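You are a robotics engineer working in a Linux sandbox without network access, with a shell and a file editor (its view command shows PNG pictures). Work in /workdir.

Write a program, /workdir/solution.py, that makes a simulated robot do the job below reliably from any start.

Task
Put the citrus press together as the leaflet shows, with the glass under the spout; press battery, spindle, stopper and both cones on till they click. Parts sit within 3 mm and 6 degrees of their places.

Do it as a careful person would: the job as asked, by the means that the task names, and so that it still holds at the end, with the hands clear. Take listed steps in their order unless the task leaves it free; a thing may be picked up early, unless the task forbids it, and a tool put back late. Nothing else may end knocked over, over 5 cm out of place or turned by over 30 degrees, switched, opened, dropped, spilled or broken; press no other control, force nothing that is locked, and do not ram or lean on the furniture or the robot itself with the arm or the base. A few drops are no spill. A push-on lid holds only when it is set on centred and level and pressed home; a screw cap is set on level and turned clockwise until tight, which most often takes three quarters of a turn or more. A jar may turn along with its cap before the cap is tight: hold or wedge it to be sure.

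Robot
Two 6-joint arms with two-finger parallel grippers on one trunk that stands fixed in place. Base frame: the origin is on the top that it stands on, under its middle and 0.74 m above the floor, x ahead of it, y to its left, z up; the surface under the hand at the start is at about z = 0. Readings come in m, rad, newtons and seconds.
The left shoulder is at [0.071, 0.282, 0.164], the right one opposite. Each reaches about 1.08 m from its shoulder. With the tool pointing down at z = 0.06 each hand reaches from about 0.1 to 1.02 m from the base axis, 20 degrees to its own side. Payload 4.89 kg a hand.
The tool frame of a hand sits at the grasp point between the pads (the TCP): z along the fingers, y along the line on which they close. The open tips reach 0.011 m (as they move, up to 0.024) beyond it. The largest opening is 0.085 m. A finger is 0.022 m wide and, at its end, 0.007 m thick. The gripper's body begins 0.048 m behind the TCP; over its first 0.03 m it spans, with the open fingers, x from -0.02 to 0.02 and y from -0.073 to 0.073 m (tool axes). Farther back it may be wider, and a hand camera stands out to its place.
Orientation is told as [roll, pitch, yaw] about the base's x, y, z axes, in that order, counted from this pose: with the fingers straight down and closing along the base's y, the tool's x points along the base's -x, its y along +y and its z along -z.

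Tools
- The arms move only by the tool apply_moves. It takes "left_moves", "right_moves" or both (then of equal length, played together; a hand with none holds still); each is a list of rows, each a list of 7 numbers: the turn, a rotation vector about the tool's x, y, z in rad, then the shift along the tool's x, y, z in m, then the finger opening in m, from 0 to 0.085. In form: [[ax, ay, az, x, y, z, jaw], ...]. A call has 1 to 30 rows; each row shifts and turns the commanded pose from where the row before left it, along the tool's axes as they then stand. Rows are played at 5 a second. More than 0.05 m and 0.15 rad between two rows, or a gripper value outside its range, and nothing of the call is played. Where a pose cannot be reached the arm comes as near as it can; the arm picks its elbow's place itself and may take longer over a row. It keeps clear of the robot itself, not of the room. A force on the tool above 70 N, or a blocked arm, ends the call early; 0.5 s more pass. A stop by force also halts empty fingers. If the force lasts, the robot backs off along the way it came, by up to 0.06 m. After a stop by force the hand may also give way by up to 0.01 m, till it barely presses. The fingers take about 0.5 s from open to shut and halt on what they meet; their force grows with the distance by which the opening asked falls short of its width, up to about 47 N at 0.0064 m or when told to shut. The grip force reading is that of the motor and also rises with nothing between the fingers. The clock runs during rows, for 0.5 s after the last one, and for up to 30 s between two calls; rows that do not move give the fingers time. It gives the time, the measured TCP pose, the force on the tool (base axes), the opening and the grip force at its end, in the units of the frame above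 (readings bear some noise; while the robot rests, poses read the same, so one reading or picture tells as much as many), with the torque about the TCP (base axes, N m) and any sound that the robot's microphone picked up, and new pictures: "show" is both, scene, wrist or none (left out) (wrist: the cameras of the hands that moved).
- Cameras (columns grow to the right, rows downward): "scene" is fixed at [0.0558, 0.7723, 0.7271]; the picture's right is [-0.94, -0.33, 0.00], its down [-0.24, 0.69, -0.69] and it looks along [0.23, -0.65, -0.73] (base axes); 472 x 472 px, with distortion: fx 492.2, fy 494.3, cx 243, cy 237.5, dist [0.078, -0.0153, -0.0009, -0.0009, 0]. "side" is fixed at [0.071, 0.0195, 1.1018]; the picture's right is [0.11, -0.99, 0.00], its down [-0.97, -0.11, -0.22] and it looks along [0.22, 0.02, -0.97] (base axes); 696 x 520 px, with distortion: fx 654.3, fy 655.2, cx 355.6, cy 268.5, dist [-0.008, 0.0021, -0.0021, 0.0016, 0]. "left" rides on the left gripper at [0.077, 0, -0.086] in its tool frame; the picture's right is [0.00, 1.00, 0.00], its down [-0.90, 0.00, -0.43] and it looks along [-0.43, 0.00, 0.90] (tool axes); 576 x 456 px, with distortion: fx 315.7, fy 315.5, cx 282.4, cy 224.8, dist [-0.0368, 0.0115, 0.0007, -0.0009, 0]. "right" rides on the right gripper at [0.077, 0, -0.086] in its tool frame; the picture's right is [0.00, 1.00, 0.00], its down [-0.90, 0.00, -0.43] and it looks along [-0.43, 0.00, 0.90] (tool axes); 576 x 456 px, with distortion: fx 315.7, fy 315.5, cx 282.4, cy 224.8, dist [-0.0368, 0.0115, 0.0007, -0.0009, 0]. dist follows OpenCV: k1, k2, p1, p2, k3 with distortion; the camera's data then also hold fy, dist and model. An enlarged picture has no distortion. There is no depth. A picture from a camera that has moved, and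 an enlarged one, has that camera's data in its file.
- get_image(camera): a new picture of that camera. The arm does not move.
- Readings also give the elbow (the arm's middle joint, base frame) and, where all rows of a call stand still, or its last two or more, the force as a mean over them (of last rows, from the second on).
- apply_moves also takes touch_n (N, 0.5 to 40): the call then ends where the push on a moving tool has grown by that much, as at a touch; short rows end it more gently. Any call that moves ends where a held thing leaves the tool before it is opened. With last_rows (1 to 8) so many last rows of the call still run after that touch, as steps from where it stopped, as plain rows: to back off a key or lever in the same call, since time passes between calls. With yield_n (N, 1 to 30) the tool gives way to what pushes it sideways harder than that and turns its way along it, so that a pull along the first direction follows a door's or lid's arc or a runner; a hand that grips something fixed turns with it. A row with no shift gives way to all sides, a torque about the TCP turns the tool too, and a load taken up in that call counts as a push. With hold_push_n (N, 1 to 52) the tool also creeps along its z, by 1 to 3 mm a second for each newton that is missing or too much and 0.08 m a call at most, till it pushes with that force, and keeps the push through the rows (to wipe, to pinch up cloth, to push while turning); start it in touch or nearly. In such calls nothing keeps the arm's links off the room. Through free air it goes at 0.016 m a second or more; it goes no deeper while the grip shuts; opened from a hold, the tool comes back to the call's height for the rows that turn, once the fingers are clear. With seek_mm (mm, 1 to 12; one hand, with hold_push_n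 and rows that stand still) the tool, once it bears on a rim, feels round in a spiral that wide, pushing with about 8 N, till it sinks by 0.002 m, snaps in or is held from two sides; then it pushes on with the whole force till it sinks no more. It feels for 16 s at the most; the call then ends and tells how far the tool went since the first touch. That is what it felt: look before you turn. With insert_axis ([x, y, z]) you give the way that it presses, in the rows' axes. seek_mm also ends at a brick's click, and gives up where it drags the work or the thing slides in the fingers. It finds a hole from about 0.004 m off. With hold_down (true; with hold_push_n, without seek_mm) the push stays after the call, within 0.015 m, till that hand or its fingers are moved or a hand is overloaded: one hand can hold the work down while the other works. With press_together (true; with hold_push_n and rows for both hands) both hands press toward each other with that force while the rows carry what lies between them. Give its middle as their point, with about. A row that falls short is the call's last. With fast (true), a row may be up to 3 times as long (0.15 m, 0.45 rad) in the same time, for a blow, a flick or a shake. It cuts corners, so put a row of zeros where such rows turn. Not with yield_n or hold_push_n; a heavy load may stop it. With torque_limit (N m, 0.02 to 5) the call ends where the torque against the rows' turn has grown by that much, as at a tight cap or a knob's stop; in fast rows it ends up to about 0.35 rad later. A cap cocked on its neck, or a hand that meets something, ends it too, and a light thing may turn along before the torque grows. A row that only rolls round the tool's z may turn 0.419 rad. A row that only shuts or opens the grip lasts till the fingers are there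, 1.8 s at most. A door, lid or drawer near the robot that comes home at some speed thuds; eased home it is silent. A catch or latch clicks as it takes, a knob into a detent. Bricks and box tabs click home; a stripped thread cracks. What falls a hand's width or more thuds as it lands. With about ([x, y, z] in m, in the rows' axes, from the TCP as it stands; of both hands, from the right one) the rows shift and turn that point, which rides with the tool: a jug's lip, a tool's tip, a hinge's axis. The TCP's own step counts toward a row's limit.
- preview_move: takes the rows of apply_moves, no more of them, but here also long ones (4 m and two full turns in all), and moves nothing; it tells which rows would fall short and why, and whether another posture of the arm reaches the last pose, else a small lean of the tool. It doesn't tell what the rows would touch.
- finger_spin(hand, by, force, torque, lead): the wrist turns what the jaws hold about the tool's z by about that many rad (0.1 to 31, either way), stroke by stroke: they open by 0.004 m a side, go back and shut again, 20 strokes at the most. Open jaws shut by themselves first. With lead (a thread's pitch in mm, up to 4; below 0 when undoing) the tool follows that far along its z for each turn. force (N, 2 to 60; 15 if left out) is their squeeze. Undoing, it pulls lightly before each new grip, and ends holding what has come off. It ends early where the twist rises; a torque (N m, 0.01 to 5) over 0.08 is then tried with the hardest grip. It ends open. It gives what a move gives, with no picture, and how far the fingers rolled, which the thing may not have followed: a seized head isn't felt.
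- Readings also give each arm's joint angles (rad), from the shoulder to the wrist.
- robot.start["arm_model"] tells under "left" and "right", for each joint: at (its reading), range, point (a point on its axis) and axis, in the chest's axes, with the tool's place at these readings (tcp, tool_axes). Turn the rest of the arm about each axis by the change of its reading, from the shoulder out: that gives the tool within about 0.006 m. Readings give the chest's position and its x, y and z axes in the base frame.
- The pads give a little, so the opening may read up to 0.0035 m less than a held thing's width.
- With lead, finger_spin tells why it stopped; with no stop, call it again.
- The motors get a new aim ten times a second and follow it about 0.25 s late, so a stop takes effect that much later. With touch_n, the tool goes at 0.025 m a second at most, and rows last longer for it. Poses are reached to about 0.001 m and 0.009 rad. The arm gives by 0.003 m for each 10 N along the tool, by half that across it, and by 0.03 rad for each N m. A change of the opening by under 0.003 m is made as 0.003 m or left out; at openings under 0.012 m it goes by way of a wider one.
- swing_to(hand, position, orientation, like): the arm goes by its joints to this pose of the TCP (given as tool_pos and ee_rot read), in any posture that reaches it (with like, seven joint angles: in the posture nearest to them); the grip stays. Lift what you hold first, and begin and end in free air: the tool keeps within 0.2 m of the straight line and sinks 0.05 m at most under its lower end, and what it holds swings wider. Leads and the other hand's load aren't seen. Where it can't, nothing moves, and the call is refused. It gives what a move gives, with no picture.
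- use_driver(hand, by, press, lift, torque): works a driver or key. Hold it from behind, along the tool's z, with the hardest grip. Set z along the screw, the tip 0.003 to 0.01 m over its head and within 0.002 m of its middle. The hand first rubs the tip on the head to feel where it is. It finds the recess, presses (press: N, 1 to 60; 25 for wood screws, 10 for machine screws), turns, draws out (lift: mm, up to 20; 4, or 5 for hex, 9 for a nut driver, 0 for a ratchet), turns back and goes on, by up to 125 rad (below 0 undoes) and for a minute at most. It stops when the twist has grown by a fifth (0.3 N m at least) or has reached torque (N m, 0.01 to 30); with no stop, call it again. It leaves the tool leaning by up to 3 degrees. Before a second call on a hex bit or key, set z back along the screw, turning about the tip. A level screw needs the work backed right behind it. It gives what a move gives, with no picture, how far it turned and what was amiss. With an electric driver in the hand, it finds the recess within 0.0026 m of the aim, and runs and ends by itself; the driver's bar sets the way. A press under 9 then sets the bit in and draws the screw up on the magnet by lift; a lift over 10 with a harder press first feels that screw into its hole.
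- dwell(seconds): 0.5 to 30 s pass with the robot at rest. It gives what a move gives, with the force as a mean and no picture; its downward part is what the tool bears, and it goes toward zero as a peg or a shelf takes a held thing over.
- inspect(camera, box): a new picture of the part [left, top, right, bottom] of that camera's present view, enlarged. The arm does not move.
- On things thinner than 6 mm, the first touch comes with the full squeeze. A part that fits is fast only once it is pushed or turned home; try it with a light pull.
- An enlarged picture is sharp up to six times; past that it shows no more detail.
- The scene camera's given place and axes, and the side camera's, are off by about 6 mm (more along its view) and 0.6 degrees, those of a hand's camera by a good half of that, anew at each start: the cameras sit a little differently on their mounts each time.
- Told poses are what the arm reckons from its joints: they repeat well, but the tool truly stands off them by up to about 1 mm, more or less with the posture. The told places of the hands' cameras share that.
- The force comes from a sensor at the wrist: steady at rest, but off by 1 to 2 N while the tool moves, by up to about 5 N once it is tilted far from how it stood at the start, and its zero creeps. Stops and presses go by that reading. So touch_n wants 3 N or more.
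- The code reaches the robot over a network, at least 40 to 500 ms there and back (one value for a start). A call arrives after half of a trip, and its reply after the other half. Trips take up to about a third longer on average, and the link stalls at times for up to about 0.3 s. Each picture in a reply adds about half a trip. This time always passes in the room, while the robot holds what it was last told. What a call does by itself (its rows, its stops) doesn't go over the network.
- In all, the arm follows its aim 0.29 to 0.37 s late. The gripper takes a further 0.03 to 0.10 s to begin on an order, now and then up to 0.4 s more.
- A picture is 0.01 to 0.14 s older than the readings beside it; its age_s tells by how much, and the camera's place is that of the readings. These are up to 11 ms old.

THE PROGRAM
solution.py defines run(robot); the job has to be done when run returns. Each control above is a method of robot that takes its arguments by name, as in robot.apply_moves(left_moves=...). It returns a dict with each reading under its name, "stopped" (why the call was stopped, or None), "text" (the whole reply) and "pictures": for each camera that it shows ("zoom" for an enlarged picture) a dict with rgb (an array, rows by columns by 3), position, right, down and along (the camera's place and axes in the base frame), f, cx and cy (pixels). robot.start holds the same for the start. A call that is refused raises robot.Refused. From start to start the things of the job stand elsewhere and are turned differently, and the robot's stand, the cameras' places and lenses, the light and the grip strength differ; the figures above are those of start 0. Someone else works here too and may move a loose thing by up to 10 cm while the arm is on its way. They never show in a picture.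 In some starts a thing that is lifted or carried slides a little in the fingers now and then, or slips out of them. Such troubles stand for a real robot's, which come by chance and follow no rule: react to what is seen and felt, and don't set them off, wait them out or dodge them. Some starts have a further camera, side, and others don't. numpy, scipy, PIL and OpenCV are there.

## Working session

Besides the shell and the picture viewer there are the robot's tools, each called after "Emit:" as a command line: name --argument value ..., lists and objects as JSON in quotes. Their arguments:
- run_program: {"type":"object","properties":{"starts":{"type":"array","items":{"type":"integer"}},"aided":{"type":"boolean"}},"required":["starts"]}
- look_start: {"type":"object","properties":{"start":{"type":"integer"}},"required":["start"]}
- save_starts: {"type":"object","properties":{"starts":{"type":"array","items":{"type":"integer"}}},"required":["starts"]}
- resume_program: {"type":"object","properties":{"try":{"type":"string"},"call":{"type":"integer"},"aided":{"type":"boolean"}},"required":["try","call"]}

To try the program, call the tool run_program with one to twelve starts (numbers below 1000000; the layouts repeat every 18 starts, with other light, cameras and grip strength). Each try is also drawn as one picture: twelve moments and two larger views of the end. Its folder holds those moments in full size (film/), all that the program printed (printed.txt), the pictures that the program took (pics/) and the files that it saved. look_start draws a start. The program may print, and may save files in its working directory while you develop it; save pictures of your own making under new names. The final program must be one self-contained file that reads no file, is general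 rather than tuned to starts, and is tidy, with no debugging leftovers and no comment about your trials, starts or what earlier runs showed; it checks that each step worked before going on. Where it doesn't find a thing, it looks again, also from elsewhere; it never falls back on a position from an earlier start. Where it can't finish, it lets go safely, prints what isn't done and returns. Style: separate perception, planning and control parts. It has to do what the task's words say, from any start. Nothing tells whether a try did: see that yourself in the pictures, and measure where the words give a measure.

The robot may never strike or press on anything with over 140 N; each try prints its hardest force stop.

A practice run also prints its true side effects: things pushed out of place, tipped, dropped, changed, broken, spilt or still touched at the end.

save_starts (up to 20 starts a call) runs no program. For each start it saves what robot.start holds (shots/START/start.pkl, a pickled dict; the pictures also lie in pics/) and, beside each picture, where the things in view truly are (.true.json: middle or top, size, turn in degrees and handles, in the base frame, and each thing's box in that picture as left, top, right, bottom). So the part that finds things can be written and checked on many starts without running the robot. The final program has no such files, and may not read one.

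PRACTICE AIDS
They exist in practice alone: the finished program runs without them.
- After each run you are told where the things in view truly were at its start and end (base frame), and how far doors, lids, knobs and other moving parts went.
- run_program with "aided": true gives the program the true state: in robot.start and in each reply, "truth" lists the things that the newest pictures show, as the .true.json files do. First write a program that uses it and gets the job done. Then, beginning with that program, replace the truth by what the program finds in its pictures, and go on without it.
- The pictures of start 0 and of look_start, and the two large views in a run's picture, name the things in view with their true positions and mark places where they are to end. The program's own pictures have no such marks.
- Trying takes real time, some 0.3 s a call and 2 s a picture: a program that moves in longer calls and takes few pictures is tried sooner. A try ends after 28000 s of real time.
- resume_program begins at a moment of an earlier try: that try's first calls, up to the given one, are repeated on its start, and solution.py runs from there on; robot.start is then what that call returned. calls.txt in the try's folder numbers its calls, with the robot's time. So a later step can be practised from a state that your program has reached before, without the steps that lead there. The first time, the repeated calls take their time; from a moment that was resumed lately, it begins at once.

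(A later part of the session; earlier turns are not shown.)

Emit:
run_program --starts '[18,19,20,21,22,23,24,25,26]'

```text
start 18: the program ran to its end; ended at 63 s after 30 calls; force stops 0; side effects: none; picture: runs/004_start18/film.png
truly, at the start (base frame, m): citrus press base middle [0.329, 0.014, 0.053], turned -7.0 degrees; drip dish middle [0.242, -0.261, 0.015], turned 147.0 degrees; juice glass middle [0.441, -0.306, 0.044], turned -12.0 degrees; seal ring middle [0.215, 0.329, 0.011], turned 4.0 degrees; juice collector middle [0.385, 0.251, 0.025], turned 179.0 degrees; pulp sieve middle [0.361, 0.415, 0.022], turned -14.0 degrees; dust cover middle [0.393, -0.17, 0.039], turned -87.0 degrees; battery middle [0.243, -0.358, 0.018], turned 102.0 degrees; drive spindle middle [0.403, 0.171, 0.016], turned 16.0 degrees; spout stopper middle [0.231, 0.206, 0.02], turned -63.0 degrees; small cone middle [0.214, -0.151, 0.027], turned 98.0 degrees; large cone middle [0.352, -0.334, 0.032], turned -99.0 degrees; citrus press leaflet middle [0.609, 0.02, 0.133], turned -93.0 degrees; citrus press parts board middle [0.345, 0.307, 0.011], turned -91.0 degrees; citrus press parts board middle [0.336, -0.259, 0.004], turned -87.0 degrees
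truly, at the end (base frame, m): citrus press base middle [0.329, 0.014, 0.053], turned -7.0 degrees; drip dish middle [0.242, -0.261, 0.015], turned 147.0 degrees; juice glass middle [0.441, -0.306, 0.044], turned -12.0 degrees; seal ring middle [0.215, 0.329, 0.011], turned 4.0 degrees; juice collector middle [0.385, 0.251, 0.025], turned 179.0 degrees; pulp sieve middle [0.361, 0.415, 0.022], turned -14.0 degrees; dust cover middle [0.393, -0.17, 0.039], turned -87.0 degrees; battery middle [0.243, -0.358, 0.018], turned 102.0 degrees; drive spindle middle [0.403, 0.171, 0.016], turned 16.0 degrees; spout stopper middle [0.231, 0.206, 0.02], turned -63.0 degrees; small cone middle [0.214, -0.151, 0.027], turned 98.0 degrees; large cone middle [0.352, -0.334, 0.032], turned -99.0 degrees
left 1 None [0.0003 0.002 ] 5.8
right 1 None [0.0005 0.005 ] 8.3
left 1 None [0.0003 0.0027] 10.3
left 1 None [0.0001 0.0042] 14.1
left 1 None [0.0007 0.0026] 19.9
left 1 None [0.0007 0.004 ] 24.0
left 1 None [0.0007 0.003 ] 27.1
left 1 None [0.0005 0.0061] 31.3
left 1 None [0.0013 0.0028] 35.4
right 1 None [0.0006 0.0025] 37.5
right 1 None [0.0006 0.0073] 41.2
right 1 None [0.0007 0.0037] 47.0
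right 1 None [0.0004 0.0045] 51.2
right 1 None [0.0009 0.0028] 54.8
right 1 None [0.001  0.0064] 59.0
right 1 None [0.001  0.0041] 63.1

start 19: the program ran to its end; ended at 51 s after 30 calls; force stops 0; side effects: none; picture: runs/004_start19/film.png
truly, at the start (base frame, m): citrus press base middle [0.325, 0.033, 0.053], turned -167.0 degrees; drip dish middle [0.293, -0.297, 0.015], turned 75.0 degrees; juice glass middle [0.422, -0.375, 0.044], turned -23.0 degrees; seal ring middle [0.252, 0.217, 0.013], turned 5.0 degrees; juice collector middle [0.375, 0.241, 0.025], turned -101.0 degrees; pulp sieve middle [0.352, 0.405, 0.022], turned -87.0 degrees; dust cover middle [0.405, -0.173, 0.039], turned -92.0 degrees; battery middle [0.197, -0.347, 0.016], turned 178.0 degrees; drive spindle middle [0.227, 0.363, 0.016], turned -124.0 degrees; spout stopper middle [0.244, 0.169, 0.02], turned 50.0 degrees; small cone middle [0.239, -0.189, 0.027], turned 168.0 degrees; large cone middle [0.438, -0.274, 0.032], turned -98.0 degrees; citrus press leaflet middle [0.611, 0.083, 0.133], turned -85.0 degrees; citrus press parts board middle [0.338, 0.302, 0.011], turned -88.0 degrees; citrus press parts board middle [0.34, -0.257, 0.004], turned -92.0 degrees
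truly, at the end (base frame, m): citrus press base middle [0.325, 0.033, 0.053], turned -167.0 degrees; drip dish middle [0.293, -0.297, 0.015], turned 75.0 degrees; juice glass middle [0.422, -0.375, 0.044], turned -23.0 degrees; seal ring middle [0.252, 0.217, 0.013], turned 5.0 degrees; juice collector middle [0.375, 0.241, 0.025], turned -101.0 degrees; pulp sieve middle [0.352, 0.405, 0.022], turned -87.0 degrees; dust cover middle [0.405, -0.173, 0.039], turned -92.0 degrees; battery middle [0.197, -0.347, 0.016], turned 178.0 degrees; drive spindle middle [0.227, 0.363, 0.016], turned -124.0 degrees; spout stopper middle [0.244, 0.169, 0.02], turned 50.0 degrees; small cone middle [0.239, -0.189, 0.027], turned 168.0 degrees; large cone middle [0.438, -0.274, 0.032], turned -98.0 degrees
left 1 None [0.0005 0.003 ] 4.2
right 1 None [0.0005 0.0041] 6.4
left 1 None [0.0006 0.0049] 8.2
left 1 None [0.0007 0.003 ] 11.1
left 1 None [0.0002 0.0019] 16.1
left 1 None [0.0011 0.0022] 19.5
left 1 None [0.0003 0.003 ] 21.8
left 1 None [0.0003 0.0042] 25.2
left 1 None [0.0008 0.004 ] 28.6
right 1 None [0.0005 0.0049] 30.3
right 1 None [0.0008 0.0022] 33.3
right 1 None [0.0008 0.0062] 38.3
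right 1 None [0.0007 0.005 ] 41.9
right 1 None [0.0007 0.0029] 44.6
right 1 None [0.0007 0.0002] 48.0
right 1 None [0.001 0.005] 51.3

start 20: the program ran to its end; ended at 52 s after 30 calls; force stops 0; side effects: none; picture: runs/004_start20/film.png
truly, at the start (base frame, m): citrus press base middle [0.303, -0.091, 0.053], turned -92.0 degrees; drip dish middle [0.249, -0.386, 0.015], turned -171.0 degrees; juice glass middle [0.357, -0.493, 0.044], turned -9.0 degrees; seal ring middle [0.207, 0.077, 0.012], turned -97.0 degrees; juice collector middle [0.378, 0.137, 0.025], turned 179.0 degrees; pulp sieve middle [0.385, 0.276, 0.022], turned -91.0 degrees; dust cover middle [0.402, -0.291, 0.039], turned -90.0 degrees; battery middle [0.453, -0.47, 0.018], turned -47.0 degrees; drive spindle middle [0.261, 0.17, 0.016], turned 94.0 degrees; spout stopper middle [0.285, 0.254, 0.02], turned 92.0 degrees; small cone middle [0.261, -0.305, 0.027], turned 85.0 degrees; large cone middle [0.359, -0.406, 0.032], turned -24.0 degrees; citrus press leaflet middle [0.595, -0.113, 0.133], turned -94.0 degrees; citrus press parts board middle [0.34, -0.377, 0.004], turned -90.0 degrees; citrus press parts board middle [0.338, 0.193, 0.011], turned -91.0 degrees
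truly, at the end (base frame, m): citrus press base middle [0.303, -0.091, 0.053], turned -92.0 degrees; drip dish middle [0.249, -0.386, 0.015], turned -171.0 degrees; juice glass middle [0.357, -0.493, 0.044], turned -9.0 degrees; seal ring middle [0.207, 0.077, 0.012], turned -97.0 degrees; juice collector middle [0.378, 0.137, 0.025], turned 179.0 degrees; pulp sieve middle [0.385, 0.276, 0.022], turned -91.0 degrees; dust cover middle [0.402, -0.291, 0.039], turned -90.0 degrees; battery middle [0.453, -0.47, 0.018], turned -47.0 degrees; drive spindle middle [0.261, 0.17, 0.016], turned 94.0 degrees; spout stopper middle [0.285, 0.254, 0.02], turned 92.0 degrees; small cone middle [0.261, -0.305, 0.027], turned 85.0 degrees; large cone middle [0.359, -0.406, 0.032], turned -24.0 degrees
left 1 None [0.0008 0.003 ] 5.1
right 1 None [0.0009 0.002 ] 7.3
left 1 None [0.0008 0.0025] 9.1
left 1 None [0.0002 0.0029] 12.1
left 1 None [0.0005 0.0005] 17.1
left 1 None [0.0004 0.0045] 20.4
left 1 None [0.0009 0.0065] 22.8
left 1 None [0.0007 0.0043] 26.1
left 1 None [0.0011 0.0035] 29.5
right 1 None [0.0004 0.0021] 31.3
right 1 None [0.0005 0.0031] 34.2
right 1 None [0.0009 0.0028] 39.2
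right 1 None [0.0012 0.0045] 42.5
right 1 None [0.0007 0.0018] 45.3
right 1 None [0.001  0.0032] 48.7
right 1 None [0.0014 0.0041] 52.0

start 21: the program ran to its end; ended at 64 s after 30 calls; force stops 0; side effects: none; picture: runs/004_start21/film.png
truly, at the start (base frame, m): citrus press base middle [0.317, -0.087, 0.053], turned -86.0 degrees; drip dish middle [0.245, -0.425, 0.015], turned -81.0 degrees; juice glass middle [0.447, -0.443, 0.044], turned -91.0 degrees; seal ring middle [0.277, 0.317, 0.013], turned 17.0 degrees; juice collector middle [0.382, 0.152, 0.025], turned 180.0 degrees; pulp sieve middle [0.408, 0.32, 0.022], turned 101.0 degrees; dust cover middle [0.402, -0.291, 0.039], turned -90.0 degrees; battery middle [0.227, -0.296, 0.018], turned 173.0 degrees; drive spindle middle [0.279, 0.235, 0.016], turned -99.0 degrees; spout stopper middle [0.269, 0.157, 0.02], turned 164.0 degrees; small cone middle [0.301, -0.261, 0.027], turned -63.0 degrees; large cone middle [0.365, -0.392, 0.032], turned -90.0 degrees; citrus press leaflet middle [0.623, -0.082, 0.133], turned -88.0 degrees; citrus press parts board middle [0.34, 0.207, 0.011], turned -90.0 degrees
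truly, at the end (base frame, m): citrus press base middle [0.317, -0.087, 0.053], turned -86.0 degrees; drip dish middle [0.245, -0.425, 0.015], turned -81.0 degrees; juice glass middle [0.447, -0.443, 0.044], turned -91.0 degrees; seal ring middle [0.277, 0.317, 0.013], turned 17.0 degrees; juice collector middle [0.382, 0.152, 0.025], turned 180.0 degrees; pulp sieve middle [0.408, 0.32, 0.022], turned 101.0 degrees; dust cover middle [0.402, -0.291, 0.039], turned -90.0 degrees; battery middle [0.227, -0.296, 0.018], turned 173.0 degrees; drive spindle middle [0.279, 0.235, 0.016], turned -99.0 degrees; spout stopper middle [0.269, 0.157, 0.02], turned 164.0 degrees; small cone middle [0.301, -0.261, 0.027], turned -63.0 degrees; large cone middle [0.365, -0.392, 0.032], turned -90.0 degrees
left 1 None [0.0005 0.002 ] 5.5
right 1 None [0.001 0.003] 8.0
left 1 None [0.0002 0.0034] 10.0
left 1 None [0.0007 0.0029] 13.8
left 1 None [0.0003 0.0041] 19.5
left 1 None [0.0004 0.002 ] 23.7
left 1 None [0.0001 0.0055] 27.0
left 1 None [0.0001 0.0038] 31.1
left 1 None [0.0005 0.0058] 35.2
right 1 None [0.0008 0.0047] 37.4
right 1 None [0.0005 0.0036] 41.2
right 1 None [0.0001 0.0028] 47.0
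right 1 None [0.0006 0.002 ] 51.3
right 1 None [0.0006 0.0054] 54.9
right 1 None [0.0004 0.0041] 59.0
right 1 None [0.0006 0.006 ] 63.3

start 22: the program ran to its end; ended at 57 s after 30 calls; force stops 0; side effects: none; picture: runs/004_start22/film.png
truly, at the start (base frame, m): citrus press base middle [0.278, -0.084, 0.053], turned -79.0 degrees; drip dish middle [0.218, -0.402, 0.015], turned -90.0 degrees; juice glass middle [0.427, -0.462, 0.042], turned 32.0 degrees; seal ring middle [0.158, 0.295, 0.01], turned 155.0 degrees; juice collector middle [0.332, 0.152, 0.025], turned 180.0 degrees; pulp sieve middle [0.404, 0.306, 0.022], turned -126.0 degrees; dust cover middle [0.335, -0.288, 0.039], turned 92.0 degrees; battery middle [0.27, -0.473, 0.018], turned 44.0 degrees; drive spindle middle [0.447, 0.031, 0.008], turned 133.0 degrees; spout stopper middle [0.243, 0.252, 0.02], turned 172.0 degrees; small cone middle [0.229, -0.304, 0.027], turned -127.0 degrees; large cone middle [0.315, -0.392, 0.032], turned -90.0 degrees; citrus press leaflet middle [0.565, -0.004, 0.133], turned -92.0 degrees; citrus press parts board middle [0.29, -0.377, 0.004], turned -90.0 degrees; citrus press parts board middle [0.29, 0.207, 0.011], turned -90.0 degrees
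truly, at the end (base frame, m): citrus press base middle [0.278, -0.084, 0.053], turned -79.0 degrees; drip dish middle [0.218, -0.402, 0.015], turned -90.0 degrees; juice glass middle [0.427, -0.462, 0.042], turned 32.0 degrees; seal ring middle [0.158, 0.295, 0.01], turned 155.0 degrees; juice collector middle [0.332, 0.152, 0.025], turned 180.0 degrees; pulp sieve middle [0.404, 0.306, 0.022], turned -126.0 degrees; dust cover middle [0.335, -0.288, 0.039], turned 92.0 degrees; battery middle [0.27, -0.473, 0.018], turned 44.0 degrees; drive spindle middle [0.447, 0.031, 0.008], turned 133.0 degrees; spout stopper middle [0.243, 0.252, 0.02], turned 172.0 degrees; small cone middle [0.229, -0.304, 0.027], turned -127.0 degrees; large cone middle [0.315, -0.392, 0.032], turned -90.0 degrees
left 1 None [0.0004 0.002 ] 4.9
right 1 None [0.0005 0.0045] 7.1
left 1 None [0.0005 0.0036] 9.0
left 1 None [0.0004 0.004 ] 12.4
left 1 None [0.0006 0.0024] 17.8
left 1 None [0.0003 0.004 ] 21.6
left 1 None [0.0007 0.0065] 24.3
left 1 None [0.0008 0.0054] 28.1
left 1 None [0.0009 0.0046] 31.9
right 1 None [0.0007 0.0033] 33.8
right 1 None [0.0003 0.002 ] 37.1
right 1 None [0.0005 0.0067] 42.5
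right 1 None [0.0009 0.0029] 46.4
right 1 None [0.0007 0.0043] 49.6
right 1 None [0.0008 0.0022] 53.5
right 1 None [0.0006 0.0035] 57.2

start 23: the program ran to its end; ended at 63 s after 30 calls; force stops 0; side effects: none; picture: runs/004_start23/film.png
truly, at the start (base frame, m): citrus press base middle [0.273, -0.115, 0.053], turned 165.0 degrees; drip dish middle [0.242, -0.454, 0.015], turned 23.0 degrees; juice glass middle [0.452, -0.537, 0.044], turned -123.0 degrees; seal ring middle [0.447, -0.015, 0.005], turned -26.0 degrees; juice collector middle [0.381, 0.102, 0.025], turned -180.0 degrees; pulp sieve middle [0.408, 0.256, 0.022], turned -5.0 degrees; dust cover middle [0.402, -0.36, 0.039], turned 119.0 degrees; battery middle [0.252, -0.536, 0.018], turned -165.0 degrees; drive spindle middle [0.211, 0.255, 0.014], turned -171.0 degrees; spout stopper middle [0.207, 0.025, 0.012], turned -140.0 degrees; small cone middle [0.219, -0.316, 0.027], turned -33.0 degrees; large cone middle [0.344, -0.486, 0.032], turned 180.0 degrees; citrus press leaflet middle [0.606, -0.173, 0.133], turned -85.0 degrees; citrus press parts board middle [0.34, 0.157, 0.011], turned -90.0 degrees
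truly, at the end (base frame, m): citrus press base middle [0.273, -0.115, 0.053], turned 165.0 degrees; drip dish middle [0.242, -0.454, 0.015], turned 23.0 degrees; juice glass middle [0.452, -0.537, 0.044], turned -123.0 degrees; seal ring middle [0.447, -0.015, 0.005], turned -26.0 degrees; juice collector middle [0.381, 0.102, 0.025], turned -180.0 degrees; pulp sieve middle [0.408, 0.256, 0.022], turned -5.0 degrees; dust cover middle [0.402, -0.36, 0.039], turned 119.0 degrees; battery middle [0.252, -0.536, 0.018], turned -165.0 degrees; drive spindle middle [0.211, 0.255, 0.014], turned -171.0 degrees; spout stopper middle [0.207, 0.025, 0.012], turned -140.0 degrees; small cone middle [0.219, -0.316, 0.027], turned -33.0 degrees; large cone middle [0.344, -0.486, 0.032], turned 180.0 degrees
left 1 None [0.0007 0.0036] 5.6
no route right [ 0.36191747 -0.2858      0.57745889] [ 0.         -0.25        1.15        0.9         1.57079633 -0.        ] [0.03]
left 1 None [0.0007 0.0015] 11.9
left 1 None [0.0007 0.0022] 15.5
left 1 None [0.0003 0.0044] 21.1
left 1 None [0.0007 0.0063] 25.1
left 1 None [0.001  0.0038] 28.1
left 1 None [0.001  0.0037] 32.0
left 1 None [0.0012 0.0036] 36.0
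right 1 None [0.001  0.0027] 38.1
right 1 None [0.0005 0.003 ] 41.6
right 1 None [0.001  0.0043] 47.3
right 1 None [0.0014 0.0036] 51.2
right 1 None [0.0014 0.0036] 54.6
right 1 None [0.0015 0.0046] 58.6
right 1 None [0.0015 0.0064] 62.6

start 24: the program ran to its end; ended at 50 s after 30 calls; force stops 0; side effects: none; picture: runs/004_start24/film.png
truly, at the start (base frame, m): citrus press base middle [0.289, 0.019, 0.053], turned 157.0 degrees; drip dish middle [0.211, -0.3, 0.014], turned -163.0 degrees; juice glass middle [0.396, -0.386, 0.044], turned -47.0 degrees; seal ring middle [0.211, 0.224, 0.01], turned 0.0 degrees; juice collector middle [0.381, 0.291, 0.025], turned -176.0 degrees; pulp sieve middle [0.297, 0.415, 0.022], turned -176.0 degrees; dust cover middle [0.402, -0.191, 0.039], turned -90.0 degrees; battery middle [0.21, -0.193, 0.017], turned 180.0 degrees; drive spindle middle [0.283, 0.315, 0.016], turned 32.0 degrees; spout stopper middle [0.388, 0.156, 0.012], turned -3.0 degrees; small cone middle [0.225, -0.394, 0.027], turned -94.0 degrees; large cone middle [0.304, -0.301, 0.032], turned 174.0 degrees; citrus press leaflet middle [0.598, 0.1, 0.133], turned -88.0 degrees; citrus press parts board middle [0.34, -0.277, 0.004], turned -90.0 degrees; citrus press parts board middle [0.336, 0.343, 0.011], turned -86.0 degrees
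truly, at the end (base frame, m): citrus press base middle [0.289, 0.019, 0.053], turned 157.0 degrees; drip dish middle [0.211, -0.3, 0.014], turned -163.0 degrees; juice glass middle [0.396, -0.386, 0.044], turned -47.0 degrees; seal ring middle [0.211, 0.224, 0.01], turned 0.0 degrees; juice collector middle [0.381, 0.291, 0.025], turned -176.0 degrees; pulp sieve middle [0.297, 0.415, 0.022], turned -176.0 degrees; dust cover middle [0.402, -0.191, 0.039], turned -90.0 degrees; battery middle [0.21, -0.193, 0.017], turned 180.0 degrees; drive spindle middle [0.283, 0.315, 0.016], turned 32.0 degrees; spout stopper middle [0.388, 0.156, 0.012], turned -3.0 degrees; small cone middle [0.225, -0.394, 0.027], turned -94.0 degrees; large cone middle [0.304, -0.301, 0.032], turned 174.0 degrees
left 1 None [0.0004 0.004 ] 4.5
right 1 None [0.0005 0.0036] 6.5
left 1 None [0.0006 0.0015] 8.2
left 1 None [0.0005 0.001 ] 11.1
left 1 None [0.0005 0.0046] 16.0
left 1 None [0.0005 0.0048] 19.3
left 1 None [0.0001 0.0049] 21.6
left 1 None [0.0006 0.0056] 24.8
left 1 None [0.0007 0.002 ] 28.1
right 1 None [0.0004 0.0034] 29.9
right 1 None [0.0009 0.0042] 32.7
right 1 None [0.0007 0.0035] 37.6
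right 1 None [0.0004 0.002 ] 40.9
right 1 None [0.0008 0.0035] 43.6
right 1 None [0.0006 0.0064] 46.8
right 1 None [0.0009 0.0028] 50.1

start 25: the program ran to its end; ended at 59 s after 30 calls; force stops 0; side effects: none; picture: runs/004_start25/film.png
truly, at the start (base frame, m): citrus press base middle [0.32, -0.08, 0.053], turned -163.0 degrees; drip dish middle [0.256, -0.364, 0.015], turned -54.0 degrees; juice glass middle [0.454, -0.49, 0.044], turned 15.0 degrees; seal ring middle [0.217, 0.148, 0.013], turned 92.0 degrees; juice collector middle [0.378, 0.14, 0.025], turned 179.0 degrees; pulp sieve middle [0.383, 0.279, 0.022], turned -91.0 degrees; dust cover middle [0.402, -0.291, 0.039], turned -90.0 degrees; battery middle [0.224, -0.283, 0.018], turned -133.0 degrees; drive spindle middle [0.226, 0.225, 0.016], turned 16.0 degrees; spout stopper middle [0.28, 0.309, 0.02], turned -56.0 degrees; small cone middle [0.298, -0.245, 0.027], turned -115.0 degrees; large cone middle [0.365, -0.392, 0.032], turned -90.0 degrees; citrus press leaflet middle [0.626, -0.139, 0.133], turned -91.0 degrees; citrus press parts board middle [0.34, -0.377, 0.004], turned -90.0 degrees; citrus press parts board middle [0.337, 0.195, 0.011], turned -91.0 degrees
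truly, at the end (base frame, m): citrus press base middle [0.32, -0.08, 0.053], turned -163.0 degrees; drip dish middle [0.256, -0.364, 0.015], turned -54.0 degrees; juice glass middle [0.454, -0.49, 0.044], turned 15.0 degrees; seal ring middle [0.217, 0.148, 0.013], turned 92.0 degrees; juice collector middle [0.378, 0.14, 0.025], turned 179.0 degrees; pulp sieve middle [0.383, 0.279, 0.022], turned -91.0 degrees; dust cover middle [0.402, -0.291, 0.039], turned -90.0 degrees; battery middle [0.224, -0.283, 0.018], turned -133.0 degrees; drive spindle middle [0.226, 0.225, 0.016], turned 16.0 degrees; spout stopper middle [0.28, 0.309, 0.02], turned -56.0 degrees; small cone middle [0.298, -0.245, 0.027], turned -115.0 degrees; large cone middle [0.365, -0.392, 0.032], turned -90.0 degrees
left 1 None [0.0004 0.001 ] 5.5
right 1 None [0.0003 0.002 ] 8.0
left 1 None [0.0002 0.0032] 10.0
left 1 None [0.0002 0.0029] 13.4
left 1 None [0.0004 0.003 ] 18.9
left 1 None [0.0009 0.0071] 22.7
left 1 None [0.0004 0.0037] 25.4
left 1 None [0.0007 0.0048] 29.3
left 1 None [0.0007 0.0045] 33.1
right 1 None [0.0003 0.0021] 35.1
right 1 None [0.0002 0.0031] 38.5
right 1 None [0.0005 0.004 ] 43.9
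right 1 None [0.0007 0.0064] 47.7
right 1 None [0.0007 0.0008] 50.9
right 1 None [0.0006 0.0051] 54.7
right 1 None [0.0002 0.0028] 58.5

start 26: the program ran to its end; ended at 63 s after 30 calls; force stops 0; side effects: none; picture: runs/004_start26/film.png
truly, at the start (base frame, m): citrus press base middle [0.311, 0.065, 0.053], turned -90.0 degrees; drip dish middle [0.268, -0.252, 0.015], turned -90.0 degrees; juice glass middle [0.462, -0.337, 0.044], turned 169.0 degrees; seal ring middle [0.234, 0.41, 0.013], turned 98.0 degrees; juice collector middle [0.378, 0.302, 0.025], turned 179.0 degrees; pulp sieve middle [0.446, 0.465, 0.022], turned 143.0 degrees; dust cover middle [0.402, -0.141, 0.039], turned -90.0 degrees; battery middle [0.221, -0.337, 0.018], turned -143.0 degrees; drive spindle middle [0.246, 0.479, 0.016], turned -87.0 degrees; spout stopper middle [0.431, 0.178, 0.012], turned -124.0 degrees; small cone middle [0.222, -0.144, 0.027], turned -110.0 degrees; large cone middle [0.365, -0.242, 0.032], turned -90.0 degrees; citrus press leaflet middle [0.59, -0.007, 0.133], turned -89.0 degrees; citrus press parts board middle [0.337, 0.358, 0.011], turned -91.0 degrees; citrus press parts board middle [0.34, -0.227, 0.004], turned -90.0 degrees
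truly, at the end (base frame, m): citrus press base middle [0.311, 0.065, 0.053], turned -90.0 degrees; drip dish middle [0.268, -0.252, 0.015], turned -90.0 degrees; juice glass middle [0.462, -0.337, 0.044], turned 169.0 degrees; seal ring middle [0.234, 0.41, 0.013], turned 98.0 degrees; juice collector middle [0.378, 0.302, 0.025], turned 179.0 degrees; pulp sieve middle [0.446, 0.465, 0.022], turned 143.0 degrees; dust cover middle [0.402, -0.141, 0.039], turned -90.0 degrees; battery middle [0.221, -0.337, 0.018], turned -143.0 degrees; drive spindle middle [0.246, 0.479, 0.016], turned -87.0 degrees; spout stopper middle [0.431, 0.178, 0.012], turned -124.0 degrees; small cone middle [0.222, -0.144, 0.027], turned -110.0 degrees; large cone middle [0.365, -0.242, 0.032], turned -90.0 degrees
left 1 None [0.0006 0.001 ] 5.7
right 1 None [0.0001 0.0059] 8.3
left 1 None [0.0003 0.0021] 10.4
left 1 None [0.0003 0.003 ] 14.1
left 1 None [0.0009 0.003 ] 19.8
left 1 None [0.0009 0.005 ] 23.9
left 1 None [0.0007 0.0008] 26.9
left 1 None [0.0009 0.0029] 30.9
left 1 None [0.001  0.0036] 35.1
right 1 None [0.0006 0.0034] 37.2
right 1 None [0.0007 0.0029] 40.9
right 1 None [0.0007 0.005 ] 46.6
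right 1 None [0.0003 0.0053] 50.7
right 1 None [0.0009 0.0027] 54.2
right 1 None [0.0008 0.0053] 58.2
right 1 None [0.0005 0.0041] 62.4
```

```bash
cd /workdir; ls; ls dev; wc -l dev/*.py
```

```text
dev
pics
runs
shots
solution.py
start0
cal.py
cal8.pkl
ex1.py
ex2.py
lib0.py
m1.py
m2.py
meas.py
mont.py
s1_geometry.py
s2_parts.py
s4_planning.py
s5_control.py
t.py
   32 dev/cal.py
   43 dev/ex1.py
   22 dev/ex2.py
   84 dev/lib0.py
   24 dev/m1.py
   23 dev/m2.py
   63 dev/meas.py
   14 dev/mont.py
  254 dev/s1_geometry.py
  240 dev/s2_parts.py
  166 dev/s4_planning.py
   60 dev/s5_control.py
   12 dev/t.py
 1037 total
```

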